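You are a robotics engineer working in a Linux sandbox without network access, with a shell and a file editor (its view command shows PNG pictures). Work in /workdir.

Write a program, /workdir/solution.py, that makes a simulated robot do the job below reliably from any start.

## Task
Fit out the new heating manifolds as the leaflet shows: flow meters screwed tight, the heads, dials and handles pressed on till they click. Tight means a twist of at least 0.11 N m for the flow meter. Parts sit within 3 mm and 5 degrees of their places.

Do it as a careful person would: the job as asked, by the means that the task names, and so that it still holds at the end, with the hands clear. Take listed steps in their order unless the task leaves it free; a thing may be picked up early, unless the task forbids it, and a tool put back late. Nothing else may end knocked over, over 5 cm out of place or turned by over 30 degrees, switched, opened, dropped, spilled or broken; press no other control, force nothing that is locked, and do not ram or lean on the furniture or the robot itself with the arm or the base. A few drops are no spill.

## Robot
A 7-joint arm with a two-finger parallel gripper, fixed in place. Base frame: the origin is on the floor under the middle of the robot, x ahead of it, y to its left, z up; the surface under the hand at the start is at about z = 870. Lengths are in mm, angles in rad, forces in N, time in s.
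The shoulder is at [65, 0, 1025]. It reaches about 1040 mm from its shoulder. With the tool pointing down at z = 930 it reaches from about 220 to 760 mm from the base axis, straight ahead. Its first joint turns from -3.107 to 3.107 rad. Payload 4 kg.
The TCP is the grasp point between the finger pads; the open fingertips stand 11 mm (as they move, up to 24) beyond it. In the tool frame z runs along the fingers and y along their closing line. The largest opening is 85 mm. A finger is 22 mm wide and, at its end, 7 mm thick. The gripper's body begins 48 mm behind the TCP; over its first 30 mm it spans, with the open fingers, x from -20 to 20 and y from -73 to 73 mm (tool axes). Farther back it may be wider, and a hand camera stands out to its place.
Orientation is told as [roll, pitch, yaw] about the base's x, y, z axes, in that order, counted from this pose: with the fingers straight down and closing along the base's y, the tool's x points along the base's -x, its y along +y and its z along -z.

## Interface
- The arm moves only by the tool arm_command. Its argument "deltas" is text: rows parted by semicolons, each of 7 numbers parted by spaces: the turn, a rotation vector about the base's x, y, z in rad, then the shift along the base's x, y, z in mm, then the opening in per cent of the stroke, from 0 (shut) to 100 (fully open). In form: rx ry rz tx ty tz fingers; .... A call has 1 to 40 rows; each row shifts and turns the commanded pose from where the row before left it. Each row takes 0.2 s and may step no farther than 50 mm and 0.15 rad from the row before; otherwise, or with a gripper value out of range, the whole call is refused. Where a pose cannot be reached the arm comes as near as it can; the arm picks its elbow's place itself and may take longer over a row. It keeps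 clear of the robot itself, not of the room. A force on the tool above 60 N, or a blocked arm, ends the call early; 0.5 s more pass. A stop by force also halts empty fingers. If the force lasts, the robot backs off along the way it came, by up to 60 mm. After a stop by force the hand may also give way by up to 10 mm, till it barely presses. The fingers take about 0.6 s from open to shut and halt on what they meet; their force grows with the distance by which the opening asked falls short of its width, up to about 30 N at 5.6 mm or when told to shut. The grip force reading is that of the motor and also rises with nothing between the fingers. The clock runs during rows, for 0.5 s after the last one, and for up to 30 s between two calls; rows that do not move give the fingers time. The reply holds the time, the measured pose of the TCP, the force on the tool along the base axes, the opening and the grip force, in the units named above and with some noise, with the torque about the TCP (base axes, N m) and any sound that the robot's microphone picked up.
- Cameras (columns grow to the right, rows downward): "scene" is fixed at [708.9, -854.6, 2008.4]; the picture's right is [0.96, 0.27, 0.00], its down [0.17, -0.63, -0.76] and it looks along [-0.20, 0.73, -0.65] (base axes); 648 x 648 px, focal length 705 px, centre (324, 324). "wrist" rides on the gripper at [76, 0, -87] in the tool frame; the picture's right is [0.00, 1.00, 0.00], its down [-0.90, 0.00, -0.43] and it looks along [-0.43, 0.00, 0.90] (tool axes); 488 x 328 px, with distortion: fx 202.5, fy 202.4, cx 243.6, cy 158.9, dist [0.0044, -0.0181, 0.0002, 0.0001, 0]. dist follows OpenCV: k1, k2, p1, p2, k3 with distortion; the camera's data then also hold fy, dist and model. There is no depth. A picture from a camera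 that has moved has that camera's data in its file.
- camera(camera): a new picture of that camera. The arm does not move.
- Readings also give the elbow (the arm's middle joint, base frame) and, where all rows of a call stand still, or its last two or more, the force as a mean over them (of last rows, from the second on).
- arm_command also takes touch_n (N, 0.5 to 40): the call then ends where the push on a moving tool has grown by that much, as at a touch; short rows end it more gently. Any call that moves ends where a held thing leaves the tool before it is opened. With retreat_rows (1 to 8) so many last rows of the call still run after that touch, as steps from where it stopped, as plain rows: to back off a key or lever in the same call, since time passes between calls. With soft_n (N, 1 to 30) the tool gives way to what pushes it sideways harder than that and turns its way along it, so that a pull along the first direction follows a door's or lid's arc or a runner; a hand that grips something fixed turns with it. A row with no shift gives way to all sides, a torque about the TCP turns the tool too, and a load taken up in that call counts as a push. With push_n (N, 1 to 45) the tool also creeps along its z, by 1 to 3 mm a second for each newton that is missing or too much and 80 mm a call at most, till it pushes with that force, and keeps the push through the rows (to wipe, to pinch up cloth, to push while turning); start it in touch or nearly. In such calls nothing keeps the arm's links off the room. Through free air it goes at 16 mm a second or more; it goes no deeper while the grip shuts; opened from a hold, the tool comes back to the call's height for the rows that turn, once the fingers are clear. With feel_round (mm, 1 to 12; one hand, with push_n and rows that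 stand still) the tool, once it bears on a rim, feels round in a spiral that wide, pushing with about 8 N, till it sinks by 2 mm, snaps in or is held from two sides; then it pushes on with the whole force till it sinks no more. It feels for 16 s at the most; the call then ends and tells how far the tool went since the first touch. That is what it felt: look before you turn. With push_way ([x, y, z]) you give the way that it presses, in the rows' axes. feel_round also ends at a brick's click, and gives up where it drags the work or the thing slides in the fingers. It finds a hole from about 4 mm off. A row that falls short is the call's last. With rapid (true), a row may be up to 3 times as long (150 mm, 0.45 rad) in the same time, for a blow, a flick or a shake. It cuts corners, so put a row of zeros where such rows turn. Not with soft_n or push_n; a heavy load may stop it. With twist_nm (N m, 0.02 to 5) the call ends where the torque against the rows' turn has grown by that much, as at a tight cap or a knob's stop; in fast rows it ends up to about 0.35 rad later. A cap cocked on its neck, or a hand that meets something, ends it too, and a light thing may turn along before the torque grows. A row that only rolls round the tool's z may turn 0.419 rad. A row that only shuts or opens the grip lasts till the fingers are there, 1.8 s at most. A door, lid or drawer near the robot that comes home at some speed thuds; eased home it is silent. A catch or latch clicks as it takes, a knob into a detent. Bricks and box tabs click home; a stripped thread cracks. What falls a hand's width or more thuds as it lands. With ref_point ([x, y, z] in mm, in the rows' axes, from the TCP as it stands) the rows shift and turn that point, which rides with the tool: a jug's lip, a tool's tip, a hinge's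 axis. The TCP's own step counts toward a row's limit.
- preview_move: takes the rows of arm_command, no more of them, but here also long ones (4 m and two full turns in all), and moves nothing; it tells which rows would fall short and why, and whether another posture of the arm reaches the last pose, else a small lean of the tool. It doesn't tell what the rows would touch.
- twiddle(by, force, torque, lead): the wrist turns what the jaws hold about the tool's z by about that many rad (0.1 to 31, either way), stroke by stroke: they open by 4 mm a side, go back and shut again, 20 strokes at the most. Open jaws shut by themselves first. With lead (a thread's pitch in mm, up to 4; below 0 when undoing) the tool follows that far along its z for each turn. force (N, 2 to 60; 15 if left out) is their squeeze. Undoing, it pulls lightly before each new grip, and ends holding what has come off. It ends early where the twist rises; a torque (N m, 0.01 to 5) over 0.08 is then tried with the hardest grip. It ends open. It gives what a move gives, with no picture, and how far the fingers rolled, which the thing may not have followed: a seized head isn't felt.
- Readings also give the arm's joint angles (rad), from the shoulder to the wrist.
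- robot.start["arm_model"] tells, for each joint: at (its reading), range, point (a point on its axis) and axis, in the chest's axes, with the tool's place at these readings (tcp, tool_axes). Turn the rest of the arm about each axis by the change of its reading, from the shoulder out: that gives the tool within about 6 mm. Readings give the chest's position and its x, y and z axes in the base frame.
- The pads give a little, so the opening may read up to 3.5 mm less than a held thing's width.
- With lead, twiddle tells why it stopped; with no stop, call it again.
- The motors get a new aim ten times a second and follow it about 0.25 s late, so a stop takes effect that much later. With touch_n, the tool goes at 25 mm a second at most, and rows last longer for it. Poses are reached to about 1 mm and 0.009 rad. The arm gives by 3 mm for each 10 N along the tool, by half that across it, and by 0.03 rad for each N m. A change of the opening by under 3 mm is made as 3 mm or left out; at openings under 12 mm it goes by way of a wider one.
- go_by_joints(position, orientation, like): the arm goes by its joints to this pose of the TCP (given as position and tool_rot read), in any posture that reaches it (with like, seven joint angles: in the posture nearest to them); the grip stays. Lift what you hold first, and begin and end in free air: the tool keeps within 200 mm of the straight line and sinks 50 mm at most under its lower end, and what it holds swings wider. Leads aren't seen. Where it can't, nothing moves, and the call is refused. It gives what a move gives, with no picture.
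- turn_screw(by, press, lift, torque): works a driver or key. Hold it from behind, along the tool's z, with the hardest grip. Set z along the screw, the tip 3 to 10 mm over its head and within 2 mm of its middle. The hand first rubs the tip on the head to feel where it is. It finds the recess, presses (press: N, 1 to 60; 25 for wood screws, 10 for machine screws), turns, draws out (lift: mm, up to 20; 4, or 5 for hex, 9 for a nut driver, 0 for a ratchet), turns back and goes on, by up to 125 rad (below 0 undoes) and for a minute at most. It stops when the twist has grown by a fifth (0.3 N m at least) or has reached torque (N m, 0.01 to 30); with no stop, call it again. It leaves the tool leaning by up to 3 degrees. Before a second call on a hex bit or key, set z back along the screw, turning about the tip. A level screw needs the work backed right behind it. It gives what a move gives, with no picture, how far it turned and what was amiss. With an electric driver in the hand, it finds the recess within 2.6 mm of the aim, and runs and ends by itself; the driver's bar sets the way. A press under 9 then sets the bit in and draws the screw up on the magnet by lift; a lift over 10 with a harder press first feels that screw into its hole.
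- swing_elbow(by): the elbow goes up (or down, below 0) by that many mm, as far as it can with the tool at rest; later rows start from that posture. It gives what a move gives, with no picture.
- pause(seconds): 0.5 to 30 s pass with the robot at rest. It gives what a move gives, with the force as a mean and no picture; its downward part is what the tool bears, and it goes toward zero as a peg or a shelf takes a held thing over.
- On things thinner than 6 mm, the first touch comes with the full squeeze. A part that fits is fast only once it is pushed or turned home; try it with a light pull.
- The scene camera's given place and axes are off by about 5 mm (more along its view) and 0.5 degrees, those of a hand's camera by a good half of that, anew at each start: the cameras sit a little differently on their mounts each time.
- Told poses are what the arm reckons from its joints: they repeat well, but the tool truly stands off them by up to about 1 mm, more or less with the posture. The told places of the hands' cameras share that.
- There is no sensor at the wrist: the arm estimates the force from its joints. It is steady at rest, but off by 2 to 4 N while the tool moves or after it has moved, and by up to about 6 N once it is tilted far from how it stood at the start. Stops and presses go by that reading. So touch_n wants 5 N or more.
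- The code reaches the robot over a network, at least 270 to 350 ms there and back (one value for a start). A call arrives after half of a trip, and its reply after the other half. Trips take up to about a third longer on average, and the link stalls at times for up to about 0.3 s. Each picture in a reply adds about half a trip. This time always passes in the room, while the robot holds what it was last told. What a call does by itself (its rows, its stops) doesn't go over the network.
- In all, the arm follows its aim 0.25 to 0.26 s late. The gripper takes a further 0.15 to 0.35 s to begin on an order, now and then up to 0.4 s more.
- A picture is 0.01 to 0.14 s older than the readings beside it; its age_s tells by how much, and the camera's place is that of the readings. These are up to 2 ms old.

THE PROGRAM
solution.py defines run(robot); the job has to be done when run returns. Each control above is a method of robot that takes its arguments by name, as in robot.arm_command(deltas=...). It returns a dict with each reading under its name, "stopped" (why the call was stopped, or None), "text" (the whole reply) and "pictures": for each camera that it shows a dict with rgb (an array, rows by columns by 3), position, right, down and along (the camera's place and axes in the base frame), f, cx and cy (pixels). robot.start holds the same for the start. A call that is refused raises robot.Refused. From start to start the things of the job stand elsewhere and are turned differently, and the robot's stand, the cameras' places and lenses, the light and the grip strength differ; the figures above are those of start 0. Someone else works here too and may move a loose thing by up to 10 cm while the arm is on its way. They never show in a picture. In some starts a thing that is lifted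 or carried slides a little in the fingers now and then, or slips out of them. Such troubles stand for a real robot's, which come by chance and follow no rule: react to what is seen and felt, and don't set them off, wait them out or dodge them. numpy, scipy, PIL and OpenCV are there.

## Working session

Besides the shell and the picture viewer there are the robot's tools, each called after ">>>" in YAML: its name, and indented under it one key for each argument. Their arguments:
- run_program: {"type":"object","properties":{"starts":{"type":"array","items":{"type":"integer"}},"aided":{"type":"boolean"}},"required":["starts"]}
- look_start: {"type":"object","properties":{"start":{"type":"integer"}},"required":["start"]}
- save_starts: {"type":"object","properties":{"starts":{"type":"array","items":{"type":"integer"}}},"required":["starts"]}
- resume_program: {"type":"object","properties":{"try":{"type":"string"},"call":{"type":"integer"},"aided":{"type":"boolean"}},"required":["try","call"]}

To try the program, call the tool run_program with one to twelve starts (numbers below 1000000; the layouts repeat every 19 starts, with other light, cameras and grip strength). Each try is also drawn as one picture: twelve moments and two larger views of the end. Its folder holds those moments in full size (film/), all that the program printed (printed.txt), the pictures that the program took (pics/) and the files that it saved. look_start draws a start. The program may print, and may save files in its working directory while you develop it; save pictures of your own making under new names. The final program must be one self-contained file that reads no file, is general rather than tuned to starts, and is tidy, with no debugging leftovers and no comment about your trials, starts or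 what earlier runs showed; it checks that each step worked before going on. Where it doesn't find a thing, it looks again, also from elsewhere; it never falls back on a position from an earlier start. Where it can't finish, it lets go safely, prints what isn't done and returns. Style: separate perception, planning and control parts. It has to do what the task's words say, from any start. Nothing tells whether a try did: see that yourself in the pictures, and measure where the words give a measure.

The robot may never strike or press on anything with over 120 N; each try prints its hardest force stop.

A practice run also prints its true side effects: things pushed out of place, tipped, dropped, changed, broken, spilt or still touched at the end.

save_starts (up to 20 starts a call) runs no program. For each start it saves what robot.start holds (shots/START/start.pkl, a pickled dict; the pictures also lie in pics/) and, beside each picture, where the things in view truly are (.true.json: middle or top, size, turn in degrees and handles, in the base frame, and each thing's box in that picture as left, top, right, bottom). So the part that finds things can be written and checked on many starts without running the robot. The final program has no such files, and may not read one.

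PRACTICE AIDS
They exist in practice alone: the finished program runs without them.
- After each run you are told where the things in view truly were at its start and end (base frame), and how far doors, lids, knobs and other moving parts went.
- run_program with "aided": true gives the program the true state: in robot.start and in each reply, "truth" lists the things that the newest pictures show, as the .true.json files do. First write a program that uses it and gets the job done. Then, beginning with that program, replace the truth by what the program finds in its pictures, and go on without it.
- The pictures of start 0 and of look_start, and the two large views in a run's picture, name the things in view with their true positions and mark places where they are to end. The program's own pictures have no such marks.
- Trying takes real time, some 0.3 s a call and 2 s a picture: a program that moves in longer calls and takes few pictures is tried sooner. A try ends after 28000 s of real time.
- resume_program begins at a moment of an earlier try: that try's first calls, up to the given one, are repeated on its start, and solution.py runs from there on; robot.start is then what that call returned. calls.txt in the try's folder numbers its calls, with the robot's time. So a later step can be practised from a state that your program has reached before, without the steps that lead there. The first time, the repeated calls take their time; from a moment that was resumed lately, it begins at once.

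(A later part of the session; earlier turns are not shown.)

```bash
cd /workdir && cat dev/src/a_geometry.py dev/src/b_models.py
```

```text
"""Fits out a pair of heating manifolds in the order of their leaflet.

Valve inserts and then heads go on the return bar, flow meters on the flow bar,
and last come the dials and the handles, red for flow and blue for return.
A part that does not lie ready for a grip from above is first stood up on the
bench or in the drilled block. Lengths are in mm, angles in rad, forces in N.

Parts of the program: geometry, models, perception, planning, control, the job.
"""
import itertools
from dataclasses import dataclass, field
from functools import cached_property, lru_cache

import cv2
import numpy as np
from scipy import ndimage
from scipy.optimize import least_squares
from scipy.spatial.transform import Rotation

# =============================================================================
# Geometry
# =============================================================================

X, Y, Z = np.eye(3)


def norm(v):
    return np.linalg.norm(v, axis=-1)


def unit(v):
    return v / np.maximum(norm(v), 1e-9)[..., None]


def wrap(angle):
    return (angle + np.pi) % (2 * np.pi) - np.pi


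def circle(count):
    return np.arange(count) * 2 * np.pi / count


def heading(angle):
    """Level unit vectors at these angles from the x axis."""
    return np.stack([np.cos(angle), np.sin(angle), np.zeros_like(angle)], -1)


def pose(position=(0, 0, 0), rotation=np.eye(3)):
    """A 4 x 4 pose, or a stack of them."""
    position = np.asarray(position, float)
    shape = np.broadcast_shapes(position.shape[:-1], rotation.shape[:-2])
    result = np.zeros(shape + (4, 4))
    result[..., :3, :3], result[..., :3, 3], result[..., 3, 3] = rotation, position, 1
    return result


def rotation_by(vector):
    vector = np.asarray(vector, float)
    return Rotation.from_rotvec(vector.reshape(-1, 3)).as_matrix().reshape(vector.shape + (3,))


def turn(axis, angle):
    """The pose that turns about an axis through the origin."""
    return pose(rotation=rotation_by(np.multiply.outer(angle, axis)))


def frame(z_axis, x_hint):
    """The rotation with this z axis and its x axis nearest to the hint."""
    z_axis = unit(np.asarray(z_axis, float))
    y_axis = unit(np.cross(z_axis, x_hint))
    return np.stack(np.broadcast_arrays(np.cross(y_axis, z_axis), y_axis, z_axis), -1)


def inverse(T):
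    back = np.swapaxes(T[..., :3, :3], -1, -2)
    return pose(-(back @ T[..., :3, 3:])[..., 0], back)


def apply(T, points):
    """Points (n x 3, or a single one) moved by a pose or by each pose of a stack."""
    points = np.asarray(points, float)
    if points.ndim == 1:
        return T[..., :3, :3] @ points + T[..., :3, 3]
    return points @ np.swapaxes(T[..., :3, :3], -1, -2) + T[..., None, :3, 3]


def shifted(T, offset):
    return pose(T[..., :3, 3] + offset, T[..., :3, :3])


def nudged(T, step, pivot=(0, 0, 0)):
    """A pose shifted by step[:3] and turned by step[3:] about its own point `pivot`."""
    rotation = rotation_by(step[..., 3:]) @ T[..., :3, :3]
    return pose(apply(T, pivot) + step[..., :3] - rotation @ np.asarray(pivot, float), rotation)


def turn_between(a, b):
    """The rotation vector, in base axes, that takes pose a to pose b."""
    change = b[..., :3, :3] @ np.swapaxes(a[..., :3, :3], -1, -2)
    return Rotation.from_matrix(change.reshape(-1, 3, 3)).as_rotvec().reshape(change.shape[:-1])


def angle_between(a, b):
    return np.arccos(np.clip(np.sum(unit(a) * unit(b), -1), -1, 1))


@dataclass(frozen=True, eq=False)
class Solid:
    """A box, or a cylinder along its own z axis."""
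    pose: np.ndarray
    half: np.ndarray
    round: bool = False
    colour: str = ''

    def moved(self, T):
        return Solid(T @ self.pose, self.half, self.round, self.colour)

    def local(self, points):
        return (points - self.pose[:3, 3]) @ self.pose[:3, :3]

    def distance(self, points):
        """Signed distance of points from the surface."""
        p = np.abs(self.local(points))
        if self.round:
            gaps = [np.hypot(p[..., 0], p[..., 1]) - self.half[0], p[..., 2] - self.half[2]]
        else:
            gaps = [p[..., i] - self.half[i] for i in range(3)]
        outside = np.sqrt(sum(np.maximum(gap, 0) ** 2 for gap in gaps))
        return outside + np.minimum(np.maximum.reduce(gaps), 0)

    def entry(self, eye, rays):
        """How far along each unit ray from the eye the solid begins; infinite for a miss."""
        start, rays = self.local(eye), rays @ self.pose[:3, :3] + 1e-9
        low, high = (-self.half - start) / rays, (self.half - start) / rays
        enter, leave = np.minimum(low, high), np.maximum(low, high)
        if self.round:
            spread = rays[..., 0] ** 2 + rays[..., 1] ** 2
            middle = -(rays[..., :2] @ start[:2]) / spread
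            square = middle ** 2 - (start[:2] @ start[:2] - self.half[0] ** 2) / spread
            chord = np.sqrt(np.maximum(square, 0))
            enter[..., 0] = enter[..., 1] = middle - chord
            leave[..., 0] = leave[..., 1] = middle + chord
        enter = np.maximum(np.maximum(enter[..., 0], enter[..., 1]), enter[..., 2])
        leave = np.minimum(np.minimum(leave[..., 0], leave[..., 1]), leave[..., 2])
        return np.where((enter < leave) & (enter > 0), enter, np.inf)

    def edges(self, eye, spacing=2.0):
        """Points, with their tangents, on the lines that may show as edges from the eye."""
        def line(middle, axis):
            length = self.half @ axis
            count = max(1, int(2 * length / spacing))
            steps = (np.arange(count) + 0.5) / count * 2 - 1
            return middle + np.outer(steps * length, axis), np.tile(axis, (count, 1))

        if self.round:
            radius, (x, y, _) = self.half[0], self.local(eye)
            angles = circle(max(8, int(2 * np.pi * radius / spacing)))
            lines = [(heading(angles) * radius + Z * end * self.half[2], heading(angles + np.pi / 2))
                     for end in (-1, 1)]
            graze = np.arccos(radius / max(np.hypot(x, y), radius))
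            lines += [line(heading(np.arctan2(y, x) + side * graze) * radius, Z) for side in (-1, 1)]
        else:
            lines = [line((a * u + b * v) * self.half, axis)
                     for u, v, axis in ((X, Y, Z), (Y, Z, X), (Z, X, Y))
                     for a, b in itertools.product((-1, 1), repeat=2)]
        points, tangents = map(np.vstack, zip(*lines))
        return apply(self.pose, points), tangents @ self.pose[:3, :3].T

    def patches(self, spacing):
        """Middles of small patches that tile the surface, with their normals times their areas."""
        def cells(half):
            count = max(1, round(2 * half / spacing))
            return ((np.arange(count) + 0.5) / count * 2 - 1) * half

        tiles = []
        if self.round:
            radius, length = self.half[0], self.half[2]
            ring = heading(circle(max(8, round(2 * np.pi * radius / spacing))))
            area = 4 * np.pi * radius * length / len(ring) / len(cells(length))
            tiles += [(ring * radius + Z * z, ring * area) for z in cells(length)]
            radii = cells(radius / 2) + radius / 2
            for r, end in itertools.product(radii, (-Z, Z)):
                ring = heading(circle(max(4, round(2 * np.pi * r / spacing))))
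                area = 2 * np.pi * r * radius / len(radii) / len(ring)
                tiles.append((ring * r + end * length, ring * 0 + end * area))
        else:
            for (u, v, w), end in itertools.product(((X, Y, Z), (Y, Z, X), (Z, X, Y)), (-1, 1)):
                face = np.array([a * u + b * v for a in cells(self.half @ u) for b in cells(self.half @ v)])
                area = 4 * (self.half @ u) * (self.half @ v) / len(face)
                tiles.append((face + end * w * self.half, face * 0 + end * w * area))
        points, normals = map(np.vstack, zip(*tiles))
        return apply(self.pose, points), normals @ self.pose[:3, :3].T

    def outline(self):
        """Points whose convex hull is the solid."""
        if self.round:
            rim = heading(circle(24)) * self.half[0]
            points = np.vstack([rim - Z * self.half[2], rim + Z * self.half[2]])
        else:
            points = np.array(list(itertools.product((-1, 1), repeat=3))) * self.half
        return apply(self.pose, points)

    def skin(self, spacing):
        """Points all over the surface, edges included."""
        def steps(half):
            return np.linspace(-half, half, int(np.ceil(2 * half / spacing)) + 1)

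        if self.round:
            radius, length = self.half[0], self.half[2]
            rim = heading(circle(max(8, int(2 * np.pi * radius / spacing)))) * radius
            disc = np.array([[x, y, 0] for x in steps(radius) for y in steps(radius)] + [[0, 0, 0]])
            disc = disc[norm(disc) < radius - 1]
            points = np.vstack([rim + Z * z for z in steps(length)]
                               + [disc + Z * length, disc - Z * length])
        else:
            points = np.array(list(itertools.product(*map(steps, self.half))))
            points = points[np.isclose(np.abs(points), self.half).any(1)]
        return apply(self.pose, points)


def box(x, y, z, colour=''):
    """A box between the limits given for each axis."""
    limits = np.array([x, y, z], float)
    return Solid(pose(limits.mean(1)), np.abs(limits[:, 1] - limits[:, 0]) / 2, False, colour)


def rod(start, end, diameter, colour=''):
    start, end = np.array(start, float), np.array(end, float)
    axes = frame(end - start, Y if abs(unit(end - start)[0]) > 0.9 else X)
    half = np.array([diameter, diameter, norm(end - start)]) / 2
    return Solid(pose((start + end) / 2, axes), half, True, colour)


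def post(diameter, bottom, top, colour='', at=(0, 0)):
    return rod((*at, bottom), (*at, top), diameter, colour)


def moved(solids, T):
    return [solid.moved(T) for solid in solids]


def clearance(solids, points, reach=60.0):
    """Distance of each point from the nearest solid, up to `reach`."""
    flat = points.reshape(-1, 3)
    result = np.full(len(flat), reach)
    if len(flat):
        low, high = flat.min(0) - reach, flat.max(0) + reach
        x, y, z = flat.T.copy()
        for solid in solids:
            centre, span = solid.pose[:3, 3], np.abs(solid.pose[:3, :3]) @ solid.half
            if np.any(centre + span < low) or np.any(centre - span > high):
                continue
            near = np.flatnonzero((z < centre[2] + span[2] + reach)
                                  & (np.abs(x - centre[0]) < span[0] + reach)
                                  & (np.abs(y - centre[1]) < span[1] + reach))
            result[near] = np.minimum(result[near], solid.distance(flat[near]))
    return result.reshape(points.shape[:-1])


def cast(solids, eye, rays):
    """The distance to, and the number of, the first solid along each ray (-1 for none)."""
    entries = np.array([np.full(rays.shape[:-1], np.inf)] + [s.entry(eye, rays) for s in solids])
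    return entries.min(0), entries.argmin(0) - 1


def hidden(solids, eye, points, slack=0.5):
    """Which points cannot be seen from the eye."""
    sight = np.linspace(points.mean(0), eye, 24)
    slop = norm(points - sight[0]).max() + norm(sight[1] - sight[0])
    solids = [solid for solid in solids if solid.distance(sight).min() < slop]
    return cast(solids, eye, unit(points - eye))[0] < norm(points - eye) - slack


# =============================================================================
# Models
# =============================================================================

# --- The manifolds. Their frame lies on the bench midway between the dial
# --- pockets; x points from the flow bar to the return bar, y to the ball valves.

BAR = 42.0
FLOW_PORTS = [np.array([-BAR, -58.0 - 50 * i, 76.0]) for i in range(4)]
RETURN_PORTS = [np.array([BAR, -83.0 - 50 * i, 74.0]) for i in range(4)]
POCKETS = {'red': np.array([-BAR, 0.0, 76.0]), 'blue': np.array([BAR, 0.0, 76.0])}
SPINDLES = {'red': np.array([-BAR, 65.0, 76.0]), 'blue': np.array([BAR, 65.0, 76.0])}
PLATE = box((-86, 86), (-305, 106), (0, 12), 'dark')


def manifold_solids():
    solids = [PLATE, box((-62, 62), (-42, -17), (12, 22), 'steel'),
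              box((-62, 62), (-270, -245), (12, 22), 'steel')]
    for x in (-BAR, BAR):
        solids += [box((x - 16, x + 16), (-271, 26), (22, 54), 'steel'),
                   rod((x, -285, 38), (x, -271, 38), 31, 'brass'),
                   rod((x, 26, 38), (x, 41, 38), 35, 'brass'),
                   rod((x, 41, 38), (x, 89, 38), 30, 'brass'),
                   rod((x, 89, 38), (x, 103, 38), 35, 'brass'),
                   post(18, 54, 76, 'brass', (x, 0)),
                   post(20, 50, 66, 'brass', (x, 65)),
                   box((x - 3, x + 3), (60, 70), (66, 76), 'steel')]
    for x, y, top in FLOW_PORTS + RETURN_PORTS:
        solids += [post(28, 54, top, 'brass', (x, y)),
                   rod((x - 41, y, 38), (x - 25, y, 38), 21, 'brass'),
                   rod((x - 25, y, 38), (x - 16, y, 38), 26, 'brass')]
    return solids + [post(34, 54, 62, 'steel', port[:2]) for port in RETURN_PORTS]


MANIFOLD = manifold_solids()

# --- The drilled block. Its frame lies on the bench under the first row of holes.

BLOCK = box((-83, 83), (-22, 156), (0, 26), 'wood')
WIDE_HOLES = [np.array([x, y, 26.0]) for y in (0, 60) for x in (-69, -23, 23, 69)]
NARROW_HOLES = [np.array([x, 130, 26.0]) for x in (-45, 45)]
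WIDE_BORE, NARROW_BORE = 16.6, 8.6

# --- The bench. Its frame lies on the front edge, with x across the top.

BENCH_LEVEL = 870.0
BENCH_TOP = box((0, 900), (-2000, 2000), (-60, 0), 'wood')
DRAWERS = box((408, 900), (-2000, 2000), (0, 900), 'any')
KNOB_ROWS = [box((375, 410), (-2000, 2000), (z - 14, z + 14), 'any') for z in (29, 111, 193)]
KNOB_ROWS.append(box((375, 410), (-2000, 2000), (260, 900), 'any'))

# --- The parts. A part's z runs up from the end that goes on the manifold.


@dataclass(frozen=True, eq=False)
class Waist:
    """A stretch of a part that the pads can take between them."""
    width: float
    low: float
    high: float
    across: tuple = (1, 0, 0)
    flat: float = 0.0       # the breadth of its faces; none where it is round
    cost: float = 0.0


@dataclass(frozen=True, eq=False)
class Kind:
    name: str
    solids: list
    signs: tuple            # the colours by which it is spotted
    middle: float           # the height of the middle of what shows most
    tilts: tuple            # the angles, in degrees, at which it can rest, the usual one first
    waists: tuple           # the first one is taken for fitting
    tips: float             # the height of the fingertips in that grip
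    slant: float = 0.0      # how far that grip may slant
    shoulder: float = 0.0   # the length of the shank, if it has one
    holes: tuple = ()       # the block's holes in which it can stand

    @cached_property
    def pivot(self):
        return Z * self.middle

    @cached_property
    def lying(self):
        """The tilt at which it lies on its side."""
        return next(tilt for tilt in self.tilts if 60 < tilt < 120)

    @cached_property
    def round(self):
        return self.solids[0].round

    @cached_property
    def hull(self):
        return np.vstack([solid.outline()[::2 if solid.round else 1] for solid in self.solids])

    @cached_property
    def skin(self):
        return np.vstack([solid.skin(5.0) for solid in self.solids])

    @cached_property
    def patches(self):
        """Middles, normals times areas, and colour numbers of patches of the painted surface."""
        tiles = []
        for solid in self.solids:
            points, normals = solid.patches(6.0)
            bare = clearance(self.solids, points + 0.05 * unit(normals)) > 0
            if solid.colour in PAINTS:
                tiles.append((points[bare], normals[bare], [PAINTS.index(solid.colour)] * bare.sum()))
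        points, normals, paints = map(np.concatenate, zip(*tiles))
        return points, normals, paints.astype(int)


PAINTS = ('red', 'blue', 'white', 'brass')

INSERT = Kind('valve insert',
              [post(16, 0, 14, 'brass'), post(22, 14, 30, 'brass'), post(4, 30, 36, 'steel')],
              signs=('brass',), middle=20, tilts=(0, 79, 90),
              waists=(Waist(22, 14, 30),), tips=17.5, slant=0.55, shoulder=14, holes=WIDE_HOLES)
HEAD = Kind('valve head',
            [post(40, 0, 6, 'white'), post(40, 6, 10.5, 'blue'), post(40, 10.5, 47, 'white'),
             post(36, 47, 50, 'white'), post(16, 50, 53, 'blue'), post(30, -0.1, 1, 'dark')],
            signs=('white',), middle=25, tilts=(90, 0, 170), waists=(Waist(40, 1, 47),), tips=20)
METER = Kind('flow meter',
             [post(15.5, 0, 14, 'brass'), post(27, 14, 33, 'red'), post(18, 33, 66, 'white')],
             signs=('red',), middle=24, tilts=(99, 80, 0, 180),
             waists=(Waist(27, 14, 33), Waist(18, 34, 66, cost=0.8)), tips=23,
             shoulder=14, holes=WIDE_HOLES)
DIALS = {colour: Kind(f'{colour} dial',
                      [post(7.5, 0, 16, 'brass'), post(40, 16, 32, colour),
                       post(34.5, 32, 32.3, 'white')],
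                      signs=(colour, 'white'), middle=24, tilts=(0, 46, 90, 180),
                      waists=(Waist(40, 16, 32), Waist(7.5, 0, 15, cost=2.0)), tips=19.5,
                      shoulder=16, holes=NARROW_HOLES)
         for colour in ('blue', 'red')}
HANDLES = {colour: Kind(f'{colour} handle',
                        [box((-11, 11), (-8, 8), (0, 16), colour),
                         box((-27, 27), (-4, 4), (12, 28), colour)],
                        signs=(colour,), middle=16, tilts=(90, 0, 180),
                        waists=(Waist(16, 0, 16, (0, 1, 0), flat=20), Waist(54, 12, 28, flat=7)),
                        tips=5)
           for colour in ('blue', 'red')}
STOCK = {INSERT: 4, HEAD: 4, METER: 4, **dict.fromkeys([*DIALS.values(), *HANDLES.values()], 1)}


@dataclass(eq=False)
class Part:
    kind: Kind
    pose: np.ndarray
    merit: float = 0.0
    fitted: bool = False
    setbacks: int = 0

    @property
    def solids(self):
        return moved(self.kind.solids, self.pose)

    @property
    def middle(self):
        return apply(self.pose, self.kind.pivot)

    @property
    def tilt(self):
        return angle_between(self.pose[:3, 2], Z)


# --- The hand, in the tool frame.

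STROKE = 85.0
PAD_WIDTH, PAD_LENGTH = 22.0, 37.5
CAMERA_MOUNT = pose((76.7, 0.1, -87.2), frame((-0.4314, 0, 0.9022), Y))


def fingertip(opening):
    """How far the fingertips stand beyond the TCP at this opening."""
    return np.sqrt(57.5 ** 2 - (opening / 2 - 5.7) ** 2) - 33.0


def link(a, b, width, depth):
    """A bar of the finger linkage between two joints given as (y, z)."""
    a, b = np.array([0, *a], float), np.array([0, *b], float)
    half = np.array([depth, width, norm(b - a) + 0.7 * width]) / 2
    return Solid(pose((a + b) / 2, frame(b - a, X)), half)


def finger_solids(opening):
    """Pads first, then what carries them."""
    face, tip = opening / 2, fingertip(opening)
    knuckle = (62.0, -70 - 0.22 * opening)
    pad = [box((-11, 11), (face, face + 7.5), (tip - PAD_LENGTH, tip)),
           box((-7.5, 7.5), (face + 7.5, face + 13), (tip - PAD_LENGTH, tip - 6))]
    linkage = [box((-14, 14), (face + 1, face + 15), (tip - 51, tip - PAD_LENGTH)),
               link((face + 8, tip - 46), (face + 25.7, tip - 52), 13, 28),
               link((face + 25.7, tip - 51), knuckle, 14, 28),
               link((13, -77.5), (face + 7.5, tip - 45), 12, 39)]
    other = turn(Z, np.pi)
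    return pad + moved(pad, other), linkage + moved(linkage, other)


HAND_BODY = [box((-16, 16), (-19, 19), (-70, -50)),
             box((-20, 20), (-62, 62), (-100, -66)),
             post(77, -250, -103),
             box((-57, -33), (-18, 18), (-123, -85)),
             Solid(CAMERA_MOUNT @ pose((0, 0, -12)), np.array([16.0, 14, 13])),
             link((0, 0), (0, 38), 12, 10).moved(pose((34, 0, -124), frame((0.91, 0, 0.42), Y))),
             box((30, 79), (-52, 52), (-177, -146))]


def hand_solids(opening):
    pads, linkage = finger_solids(opening)
    return pads + linkage + HAND_BODY


@lru_cache(maxsize=None)
def hand_points(opening, coarse=False):
    """Points on the hand at an opening in whole mm, and the berth that each should be given."""
    spacings = (14, 30, 35) if coarse else (4, 7.5, 16)
    groups = [np.vstack([solid.skin(spacing) for solid in solids])
              for solids, spacing in zip((*finger_solids(opening), HAND_BODY), spacings)]
    return np.vstack(groups), np.repeat((0.0, 1.0, 6.0), [len(group) for group in groups])
```

```bash
cd /workdir && cat dev/src/h_grasp.py dev/src/g_motion.py
```

```text
# =============================================================================
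# Planning: grips, and where to take a part with each
# =============================================================================

@dataclass(frozen=True, eq=False)
class Grip:
    """The tool's pose in a part's frame."""
    tool: np.ndarray
    width: float
    cost: float = 0.0
    fitting: bool = False

    @property
    def slant(self):
        """The angle between the fingers and the way in which the part goes on."""
        return angle_between(self.tool[:3, 2], -Z)


def pads_at(spot, approach, across, width, depth, aside=0.0):
    """The tool's pose with a spot between the pads, `depth` behind the fingertips."""
    axes = frame(approach, np.cross(across, approach))
    return pose(spot, axes) @ pose((-aside, 0, depth - fingertip(width)))


@lru_cache(maxsize=None)
def grips_for(kind):
    """Ways to hold a part, apart from turning it about its own axis."""
    grips = []
    for waist, side in itertools.product(kind.waists, (1, -1)):
        across, first = side * np.array(waist.across, float), waist is kind.waists[0]
        line = np.outer(np.arange(waist.low + 0.5, waist.high), Z)
        face = line + np.outer((-0.4, 0, 0.4), np.cross(across, Z) * waist.flat)[:, None]
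        if first:
            grips.append(Grip(pads_at(Z * kind.tips, -Z, across, waist.width, 0), waist.width, 0, True))
        middles = line.mean(0) + np.outer((0,) if len(line) < 25 else (-9, 0, 9), Z)
        depths = (2.5, 4, 5.5, 8) if waist.flat else (3, 6.5, 10.5, 16)
        for middle, slant, depth, aside in itertools.product(
                middles, np.radians(np.arange(0, 181, 15)), depths, (-7, -4, 0, 4, 7)):
            approach = rotation_by(np.abs(across) * slant) @ -Z
            tool = pads_at(middle, approach, across, waist.width, depth, aside)
            x, _, z = apply(inverse(tool), face.reshape(-1, 3)).T
            z = fingertip(waist.width) - z
            inset = np.minimum.reduce([PAD_WIDTH / 2 - np.abs(x), z, PAD_LENGTH - z])
            held = np.sum(ramp(inset, 0, 2) if waist.flat else ramp(inset, 1, 5)) / 3
            if held > 4:
                lever = norm(face.reshape(-1, 3)[inset > 0].mean(0) - kind.pivot)
                fitting = first and slant <= kind.slant and kind is not METER
                grips.append(Grip(tool, waist.width, waist.cost + 12 / held + lever / 40, fitting))
    if kind.round:
        length = kind.hull[:, 2].max()
        for side, depth, aside in itertools.product((Z, -Z), (3, 6.5, 10.5), (-5, 0, 5)):
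            tool = pads_at(Z * length / 2, -Y, side, length, depth, aside)
            grips.append(Grip(tool, length, 1.0 + 5 / depth + abs(aside) / 8))

    def fits(grip):
        points, berths = hand_points(int(grip.width + 2))
        return np.all(clearance(kind.solids, apply(grip.tool, points), 8.0) > berths)

    return [grip for grip in grips if fits(grip)]


@dataclass(eq=False)
class Landing:
    """Where a held part is to go. `manner` is 'fit', 'hole' or 'flat'."""
    pose: np.ndarray
    manner: str
    cost: float
    path: np.ndarray = None
    posture: np.ndarray = None


@dataclass(eq=False)
class Pick:
    """How a part is taken. The path runs from free air, by way of a pose close by, to the grip."""
    grip: Grip
    opening: int
    path: np.ndarray
    way_out: np.ndarray
    posture: np.ndarray
    landing: Landing
    cost: float


def gap_cost(gap):
    """The risk of passing this close to something."""
    return np.where(gap > 0.3, 6 * np.exp(-gap / 2.2), np.inf)


class Planner:
    """Chooses how to take a part, and where to put it so that it comes nearer to being fitted."""

    TRANSFER = 3.0      # the cost of one more pick
    STANDOFF = 45.0
    RELEASE = 9         # how much wider than a part the fingers open to let it go

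    def __init__(self, kinematics, site, router):
        self.kinematics, self.site, self.router = kinematics, site, router

    @staticmethod
    def gaps(solids, tools, opening, coarse=False):
        points, berths = hand_points(int(min(opening, STROKE)), coarse)
        return (clearance(solids, apply(tools, points), 16.0) - berths).min(-1)

    def hazards(self, part):
        """What the hand must keep clear of. Floors are left a little low: fingertips may skim them."""
        return [solid.moved(pose(-3.5 * Z)) if solid.half[0] > 80 and solid.half[2] < 40 else solid
                for solid in self.site.obstacles([part])]

    def tip_heights(self, tools, widths):
        """How far the lowest corner of the fingertips stands over the floor under it."""
        corners = np.array([(x, y, 0) for x in (-11, 11) for y in (-1, 1)], float)
        widths = np.broadcast_to(widths, len(tools))[:, None, None]
        corners = corners * (X + Y * (widths / 2 + 5)) + Z * fingertip(widths)
        corners = corners @ np.swapaxes(tools[:, :3, :3], 1, 2) + tools[:, None, :3, 3]
        return (corners[..., 2] - self.site.floor(corners)).min(-1)

    def cargo(self, kind, grip):
        """Points on the hand and on what it holds, in the tool frame."""
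        return np.vstack([hand_points(int(grip.width), True)[0], apply(inverse(grip.tool), kind.hull)])

    def aloft(self, tool, points):
        """The pose straight above this one from which the arm may swing."""
        tools = shifted(tool, np.outer(np.arange(0, 200, 10), Z))
        roofs = [solid for solid in self.site.skyline() if solid.half[2] < 200]
        clear = clearance(roofs, apply(tools, points), 30.0).min(-1) > self.router.MARGIN + 2
        return tools[clear.argmax()] if clear.any() else tools[-1]

    def free_spots(self, part):
        """A few bare places on the bench, far from everything and easy to reach, with their costs."""
        spots = self.site.bare
        room = clearance(self.site.obstacles([part])[1:], spots + Z * 15, 110.0)
        radius = norm((spots - self.kinematics.shoulder)[:, :2])
        cost = (110 - room) / 40 + np.abs(radius - 520) / 150 + norm(spots - part.middle) / 900
        chosen = []
        for i in np.argsort(cost):
            if room[i] > 48 and all(norm(spots[i] - spots[j]) > 70 for j in chosen):
                chosen.append(i)
        return spots[chosen[:6]], cost[chosen[:6]]

    def rests(self, part, seat):
        """Poses in which the part could be left, as (poses, manner, costs)."""
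        kind, spins = part.kind, turn(Z, circle(24))
        options = [((seat @ spins)[::1 if kind.round else 12], 'fit', 0.0)]
        others = self.site.part_solids([part])
        for stand in self.site.stands(kind):
            crowding = 60 - clearance(others, apply(stand, kind.pivot))
            if crowding < 28:
                options.append((stand @ spins, 'hole', self.TRANSFER + crowding / 15))
        for spot, cost in zip(*self.free_spots(part)):
            shaky = 0 if not kind.holes else 2.5 if kind.solids[0].half[0] > 5 else 5
            options.append((self.site.rest(kind, spot, circle(24), 0), 'flat',
                            self.TRANSFER + 0.4 * cost + shaky))
            lying = self.site.rest(kind, spot, circle(12), np.radians(kind.lying))
            options.append((np.concatenate([lying, lying @ turn(Z, np.pi)]), 'flat',
                            2 * self.TRANSFER + 1.5 + 0.4 * cost))
        poses = np.concatenate([poses for poses, _, _ in options])
        manners = np.concatenate([[manner] * len(poses) for poses, manner, _ in options])
        costs = np.concatenate([[cost] * len(poses) for poses, _, cost in options])
        return poses, manners, costs + np.where(manners == 'fit', 0, self.next_strain(kind, poses))

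    def next_strain(self, kind, poses):
        """How awkward it will be to take the part on from each of these rests."""
        slants = np.where(poses[:, 2, 2] > 0.9, 0, np.pi / 4)
        tools = [poses @ turn(Z, spin) @ turn(X, slants) @ pads_at(kind.pivot, -Z, side, 30, 8)
                 for spin in (0, np.pi) for side in (X, -X)]
        tools = np.array(tools)
        ease = self.kinematics.ease(tools)
        ease[tools[..., 2, 2] > -0.4] = np.inf
        ease += gap_cost(self.gaps(self.site.furniture()[1:], tools, 50, True))
        return ease.min(0)

    def landing(self, part, grip, rests, limit=np.inf):
        """The best place to take a part to in this grip, or None."""
        poses, manners, costs = rests
        tools = poses @ grip.tool
        lean = angle_between(tools[:, :3, 2], -Z)
        costs = costs + 2.5 * np.maximum(lean - 0.7, 0) + 0.3 * lean + 0.4 * (tools[:, 2, 0] < -0.3)
        usable = (costs < limit) & (lean < 1.45) & (np.abs(tools[:, 2, 1]) < 0.2)
        usable &= ((manners != 'fit') | grip.fitting) & (self.tip_heights(tools, grip.width) > 1.2)
        if not usable.any():
            return None
        poses, manners, tools, costs = poses[usable], manners[usable], tools[usable], costs[usable]
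        costs = costs + self.kinematics.ease(tools)
        solids, best = self.hazards(part), None
        order = np.argsort(costs)[:np.sum(costs < limit)]
        for batch in np.array_split(order, len(order) // 16 + 1):
            batch = batch[costs[batch] < limit]
            batch = batch[self.gaps(solids, tools[batch], grip.width + self.RELEASE, True) > 0]
            gaps = self.gaps(solids, tools[batch], grip.width + self.RELEASE)
            for cost, i in sorted(zip(costs[batch] + gap_cost(gaps), batch)):
                if cost < limit:
                    near = shifted(tools[i], Z * (self.STANDOFF - 10))
                    path = np.array([self.aloft(near, self.cargo(part.kind, grip)), near, tools[i]])
                    joints = self.run_in(path, solids, grip.width + self.RELEASE)
                    if joints is not None:
                        best, limit = Landing(poses[i], manners[i], cost, path, joints), cost
        return best

    def run_in(self, path, solids, opening):
        """The posture in which to begin a path, or None if the path can't be run."""
        steps = np.concatenate([np.linspace(path[0], path[1], 4), np.linspace(path[1], path[2], 3)[1:]])
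        joints = self.kinematics.follow(steps)
        if joints is None or self.gaps(solids, steps[:-1], opening, True).min() < 0.3:
            return None
        if clearance(solids, self.kinematics.limbs(joints), 80.0).min() < 62:
            return None
        if clearance([self.kinematics.column], apply(steps, hand_points(85, True)[0])).min() < 15:
            return None
        return joints[0]

    def way_in(self, part, tool, opening, solids):
        """The direction from which the open hand comes best, and the gap on that way."""
        ways = np.array([-tool[:3, 2], Z])
        tools = shifted(tool, ways[:, None] * np.array([7, 15, 25, 36, self.STANDOFF])[:, None])
        gaps = self.gaps(solids, tools, opening).min(1)
        gaps[self.gaps(part.solids, tools, opening).min(1) < 1] = 0
        choice = np.argmax(np.minimum(gaps, 6) + (0.5, 0))
        return ways[choice], gaps[choice]

    def way_out(self, part, tool, width, solids):
        """The direction in which the held part comes free best, and how deep it rubs on that way."""
        if part.tilt < 0.15 and any(norm((part.pose - T)[:3, 3]) < 5 for T in self.site.stands(part.kind)):
            return Z, 0.0
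        ways = np.vstack([Z, unit(Z + heading(circle(8)) * 0.5), unit(Z + heading(circle(8)) * 1.3)])
        moves = ways[:, None] * np.array([4, 9, 15, 23, 33, self.STANDOFF])[:, None]
        skin = apply(part.pose, part.kind.skin)
        touching = np.minimum(clearance(solids, skin, 5.0), 1.5)
        rubs = (touching - clearance(solids, skin + moves[:, :, None], 5.0)).max((1, 2))
        rubs = np.maximum(rubs, 1 - self.gaps(solids, shifted(tool, moves), width, True).min(1))
        choice = np.argmin(np.maximum(rubs, 0) + 2.5 * (1 - ways[:, 2]))
        return ways[choice], max(rubs[choice], 0)

    def pick(self, part, seat, shunned=()):
        """The best way to take a part on toward its seat, or None."""
        kind, grips = part.kind, grips_for(part.kind)
        rests = self.rests(part, seat)
        solids = self.hazards(part)
        spins = part.pose @ turn(Z, circle(36 if kind.round else 2))
        tools = (spins[:, None] @ np.array([grip.tool for grip in grips])).reshape(-1, 4, 4)
        numbers = np.tile(np.arange(len(grips)), len(spins))
        lean = angle_between(tools[:, :3, 2], -Z)
        usable = (lean < 1.2) & (np.abs(tools[:, 2, 1]) < 0.5)
        widths = np.array([grip.width for grip in grips])[numbers]
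        usable[usable] = self.tip_heights(tools[usable], widths[usable]) > 1.2
        tools, numbers, lean = tools[usable], numbers[usable], lean[usable]
        costs = np.array([grip.cost for grip in grips])[numbers] + self.kinematics.ease(tools)
        costs += 2.5 * np.maximum(lean - 0.7, 0) + 0.3 * lean + 2 * np.abs(tools[:, 2, 1])
        costs += 0.4 * (tools[:, 2, 0] < -0.3)
        for tool in shunned:
            costs += 2 * (norm(turn_between(tool, tools)) < 0.3) * (norm((tools - tool)[:, :3, 3]) < 15)
        bounds = costs + np.array([self.least_onward(grip) for grip in grips])[numbers]

        best, limit, landings = None, 30.0, {}
        order = np.argsort(bounds)[:np.sum(bounds < limit)]
        for batch in np.array_split(order, len(order) // 60 + 1):
            options = self.clear_grips(batch[bounds[batch] < limit], tools, numbers, grips, solids)
            for risk, i, opening in sorted(options, key=lambda option: option[0] + bounds[option[1]]):
                if bounds[i] + risk >= limit - 0.1:
                    break
                grip = grips[numbers[i]]
                if grip not in landings:
                    landings[grip] = self.landing(part, grip, rests, limit - grip.cost)
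                if landings[grip] is None or costs[i] + risk + landings[grip].cost >= limit - 0.1:
                    continue
                way_in, gap = self.way_in(part, tools[i], opening, solids)
                way_out, rub = self.way_out(part, tools[i], grip.width, solids)
                cost = costs[i] + risk + landings[grip].cost + 0.5 * gap_cost(gap) + 0.6 * rub
                if cost < limit:
                    near = shifted(tools[i], way_in * self.STANDOFF)
                    path = np.array([self.aloft(near, hand_points(opening, True)[0]), near, tools[i]])
                    joints = self.run_in(path, solids, opening)
                    if joints is not None:
                        best = Pick(grip, opening, path, way_out, joints, landings[grip], cost)
                        limit = cost
        return best

    def least_onward(self, grip):
        """A lower bound on the cost of what follows a pick in this grip."""
        if grip.fitting:
            return 0.3 * grip.slant
        standing = self.TRANSFER + 2.5 * max(grip.slant - 0.7, 0) + 0.3 * grip.slant
        return standing if grip.slant < 1.45 else 2 * self.TRANSFER + 1.5

    def clear_grips(self, batch, tools, numbers, grips, solids):
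        """Those of a batch of tool poses that touch nothing, as (risk, index, opening)."""
        options = []
        widths = np.array([grips[number].width for number in numbers[batch]])
        for width in set(widths):
            group = batch[widths == width]
            group = group[self.gaps(solids, tools[group], width, True) > 0]
            shut = self.gaps(solids, tools[group], width)
            group, shut = group[shut > 0.3], shut[shut > 0.3]
            for play, risk in ((16, 0.0), (9, 0.5), (5, 1.8)):
                opening = int(min(width + play, STROKE))
                risks = risk + gap_cost(np.minimum(shut, self.gaps(solids, tools[group], opening)))
                options += [(r, i, opening) for r, i in zip(risks, group) if np.isfinite(r)]
                better = risks > risk + 0.6
                group, shut = group[better], shut[better]
        return options


# =============================================================================
# Planning: postures, routes and points of view
# =============================================================================

class Kinematics:
    """The arm's geometry, as told at the start."""

    SWIVELS = np.array([0, 0.2, -0.2, 0.45, -0.45, 0.75, -0.75])

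    def __init__(self, start):
        model = start['arm_model']
        chest = pose(start['chest position'], np.array(start['chest axes']).T)
        self.at = np.array(model['at'])
        self.points = apply(chest, model['point'])
        self.axes = unit(np.array(model['axis']) @ chest[:3, :3].T)
        tool_axes = Rotation.from_matrix(np.array(model['tool_axes']).T).as_matrix()
        self.tool = chest @ pose(model['tcp'], tool_axes)
        self.low, self.high = np.array(model['range']).T + [[0.07], [-0.07]]
        self.low[3], self.low[5] = 0.2, 0.2
        self.shoulder = np.array([*self.points[0, :2], self.points[1, 2]])
        chain = np.vstack([self.points[[1, 3, 5]], self.tool[:3, 3]])
        self.upper, self.fore, self.hand = norm(np.diff(chain, axis=0))
        self.column = post(130, 600, self.shoulder[2] + 70, at=self.shoulder[:2])

    def forward(self, joints):
        """The tool's pose, and a point on each joint's axis with that axis."""
        T = np.eye(4)
        points, axes = [], []
        for i, (point, axis) in enumerate(zip(self.points, self.axes)):
            spin = rotation_by(np.multiply.outer(joints[..., i] - self.at[i], axis))
            T = T @ pose(point - spin @ point, spin)
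            points.append(apply(T, point))
            axes.append(T[..., :3, :3] @ axis)
        return T @ self.tool, np.stack(points, -2), np.stack(axes, -2)

    def guesses(self, tools):
        """Nearly right postures for each pose, one for each swivel of the elbow."""
        tools = tools[..., None, :, :]
        reach = tools[..., :3, 3] - self.hand * tools[..., :3, 2] - self.shoulder
        length, along = norm(reach)[..., None], unit(reach)
        above = unit(Z - along * along[..., 2:])
        cosine = np.clip((self.upper ** 2 + length ** 2 - self.fore ** 2)
                         / (2 * self.upper * length), -1, 1)
        swivel = self.SWIVELS[:, None]
        upper = cosine * along + np.sqrt(1 - cosine ** 2) * (
            np.cos(swivel) * above + np.sin(swivel) * np.cross(along, above))
        sign = np.where(np.sum(upper[..., :2] * along[..., :2], -1) < 0, -1, 1)
        q1 = np.arctan2(sign * upper[..., 1], sign * upper[..., 0])
        q2 = sign * np.arccos(np.clip(upper[..., 2], -1, 1))
        axes = (turn(Z, q1) @ turn(Y, q2))[..., :3, :3]
        fore = np.einsum('...ji,...j->...i', axes, unit(reach - self.upper * upper))
        q3, q4 = -np.arctan2(fore[..., 1], fore[..., 0]), np.arccos(np.clip(fore[..., 2], -1, 1))
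        axes = axes @ (turn(Z, -q3) @ turn(Y, q4))[..., :3, :3]
        rest = np.swapaxes(axes, -1, -2) @ tools[..., :3, :3] * (-1, -1, 1)
        return np.stack([q1, q2, q3, q4, -np.arctan2(rest[..., 1, 2], rest[..., 0, 2]),
                         np.arccos(np.clip(rest[..., 2, 2], -1, 1)),
                         -np.arctan2(rest[..., 2, 1], -rest[..., 2, 0])], -1)

    def strain(self, joints):
        """How awkward a posture is; infinite beyond the limits."""
        room = np.minimum(joints - self.low, self.high - joints)
        cost = np.sum(np.maximum(0.3 - room, 0), -1) * 3
        cost = cost + 0.6 * np.abs(joints[..., 2]) + 0.15 * np.abs(joints[..., 4])
        return np.where((room.min(-1) < 0) | (np.abs(joints[..., 2]) > 1.5), np.inf, cost)

    def ease(self, tools):
        """The least strain with which each pose is reached."""
        return self.strain(self.guesses(tools)).min(-1)

    def solve(self, tools, joints):
        """Exact postures near the given ones; not a number where there is none."""
        joints = joints.copy()
        weights = np.array([1, 1, 0.3, 1, 1, 1, 1])
        for _ in range(12):
            now, points, axes = self.forward(joints)
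            error = np.concatenate([(tools - now)[..., :3, 3] / 300, turn_between(now, tools)], -1)
            if np.abs(error).max() < 2e-4:
                break
            swings = np.cross(axes, now[..., None, :3, 3] - points) / 300
            jacobian = np.concatenate([swings, axes], -1) * weights[:, None]
            square = np.swapaxes(jacobian, -1, -2) @ jacobian + 2e-4 * np.eye(6)
            step = (jacobian @ np.linalg.solve(square, error[..., None]))[..., 0] * weights
            joints += np.clip(step, -0.3, 0.3)
        return np.where(np.abs(error).max(-1, keepdims=True) < 1e-3, joints, np.nan)

    def follow(self, tools, near=None):
        """Postures with one swivel for a short run of poses, or None."""
        options = self.guesses(tools)
        cost = self.strain(options).max(0) + 2 * np.abs(np.diff(options, axis=0)).sum(0).max(-1)
        if near is not None:
            cost = cost + 0.1 * np.abs(options[0] - near).max(-1)
        for choice in np.argsort(cost)[:3]:
            if np.isfinite(cost[choice]):
                joints = self.solve(tools, options[:, choice])
                if np.all(np.isfinite(self.strain(joints))) \
                        and np.abs(joints - joints[0]).max() < 1.5:
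                    return joints
        return None

    def limbs(self, joints):
        """Centres of balls of about 55 mm radius that cover the arm."""
        tool, points, _ = self.forward(joints)
        elbow, wrist = points[..., 3, :], points[..., 5, :]
        runs = [np.linspace(points[..., 1, :], elbow, 6)[2:], np.linspace(elbow, wrist, 7)[1:],
                [apply(tool, (0, 0, -260))]]
        return np.moveaxis(np.concatenate(runs), 0, -2)


class Router:
    """Finds ways through the free air above the work."""

    MARGIN = 18.0

    def __init__(self, kinematics, site):
        self.kinematics, self.site = kinematics, site
        self.random = np.random.default_rng(0)

    def room(self, joints, points):
        """Clearance of the arm, and of these points that ride with the tool."""
        tool = self.kinematics.forward(joints)[0]
        limbs = clearance(self.site.furniture(), self.kinematics.limbs(joints), 120.0) - 55
        return np.minimum(self.headroom(tool, points), limbs.min(-1))

    def headroom(self, tools, points):
        solids = self.site.skyline() + [self.kinematics.column]
        return clearance(solids, apply(tools, points), 30.0).min(-1)

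    def route(self, start, goal, points):
        """Postures between which the joints may turn evenly, or None."""
        ends = self.room(np.array([start, goal]), points)

        def free(a, b):
            path = np.linspace(a, b, int(np.abs(b - a).max() / 0.05) + 2)
            slack = np.minimum(ends[0] - 3 + 60 * np.abs(path - start).max(1),
                               ends[1] - 3 + 60 * np.abs(path - goal).max(1))
            return np.all(self.room(path, points) >= np.minimum(self.MARGIN, slack))

        if free(start, goal):
            return [goal]
        count = 240
        spread = np.outer(np.linspace(0.1, 1, count), (0.3, 0.6, 0.3, 0.7, 0.8, 0.7, 1))
        vias = start + np.outer(self.random.uniform(0, 1, count), goal - start)
        vias += spread * self.random.normal(size=(count, 7))
        vias = np.clip(vias, self.kinematics.low, self.kinematics.high)
        vias = vias[self.room(vias, points) > self.MARGIN + 5]
        places = self.kinematics.forward(np.vstack([start, goal, vias]))[0][:, :3, 3]
        cost = norm(vias - start) + norm(vias - goal)
        cost += (norm(places[2:] - places[0]) + norm(places[2:] - places[1])) / 150
        cost += np.maximum(-apply(inverse(self.site.bench), places[2:])[:, 0], 0) / 30
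        firsts, lasts = [], []
        for via in vias[np.argsort(cost)[:60]]:
            there, onward = free(start, via), free(via, goal)
            if there and onward:
                return [via, goal]
            firsts += [via] * bool(there)
            lasts += [via] * bool(onward)
        for first, last in itertools.product(firsts[:8], lasts[:8]):
            if free(first, last):
                return [first, last, goal]
        return None

    def outlooks(self, target, distance, joints, points, side=Z, upward=None, blockers=()):
        """Postures from which the hand's camera sees the target, the best first.

        `side` is where the camera had best stand as seen from the target, and
        `upward` the way in which the top of the picture had best point.
        """
        sides = np.vstack([Z] + [Z * np.cos(lean) + heading(circle(12)) * np.sin(lean)
                                 for lean in (0.22, 0.45, 0.7, 0.95)])
        around = target + np.vstack([heading(circle(6)) * 12, Z * 5])
        shut = np.array([hidden(blockers, target + distance * s, around).mean() for s in sides])
        cameras, costs = [], []
        for further, aim in itertools.product((1, 1.25, 1.6), (0, 0.25, 0.5, -0.3)):
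            base = pose(target + sides * distance * further, frame(-sides, X + 0.01 * Y))
            cameras.append(base[:, None] @ turn(Z, circle(16)) @ turn(X, -aim))
            cost = 2.5 * angle_between(sides, side) + 6 * shut + 3 * (further - 1)
            costs.append(np.repeat(cost + 0.5 * abs(aim - 0.15), 16))
        cameras, cost = np.reshape(cameras, (-1, 4, 4)), np.concatenate(costs)
        if upward is not None:
            cost += angle_between(-cameras[:, :3, 1], upward)
        tools = cameras @ inverse(CAMERA_MOUNT)
        options = self.kinematics.guesses(tools)
        efforts = 0.5 * self.kinematics.strain(options) + 0.25 * np.abs(options - joints).max(-1)
        cost += efforts.min(1)
        order = np.argsort(cost)[:np.isfinite(cost).sum()]
        for batch in np.array_split(order, len(order) // 40 + 1):
            batch = batch[self.headroom(tools[batch], points) > self.MARGIN]
            for index in batch:
                posture = self.kinematics.solve(tools[index], options[index, efforts[index].argmin()])
                if np.isfinite(self.kinematics.strain(posture) + posture.sum()) \
                        and self.room(posture, points) > self.MARGIN:
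                    yield posture
```

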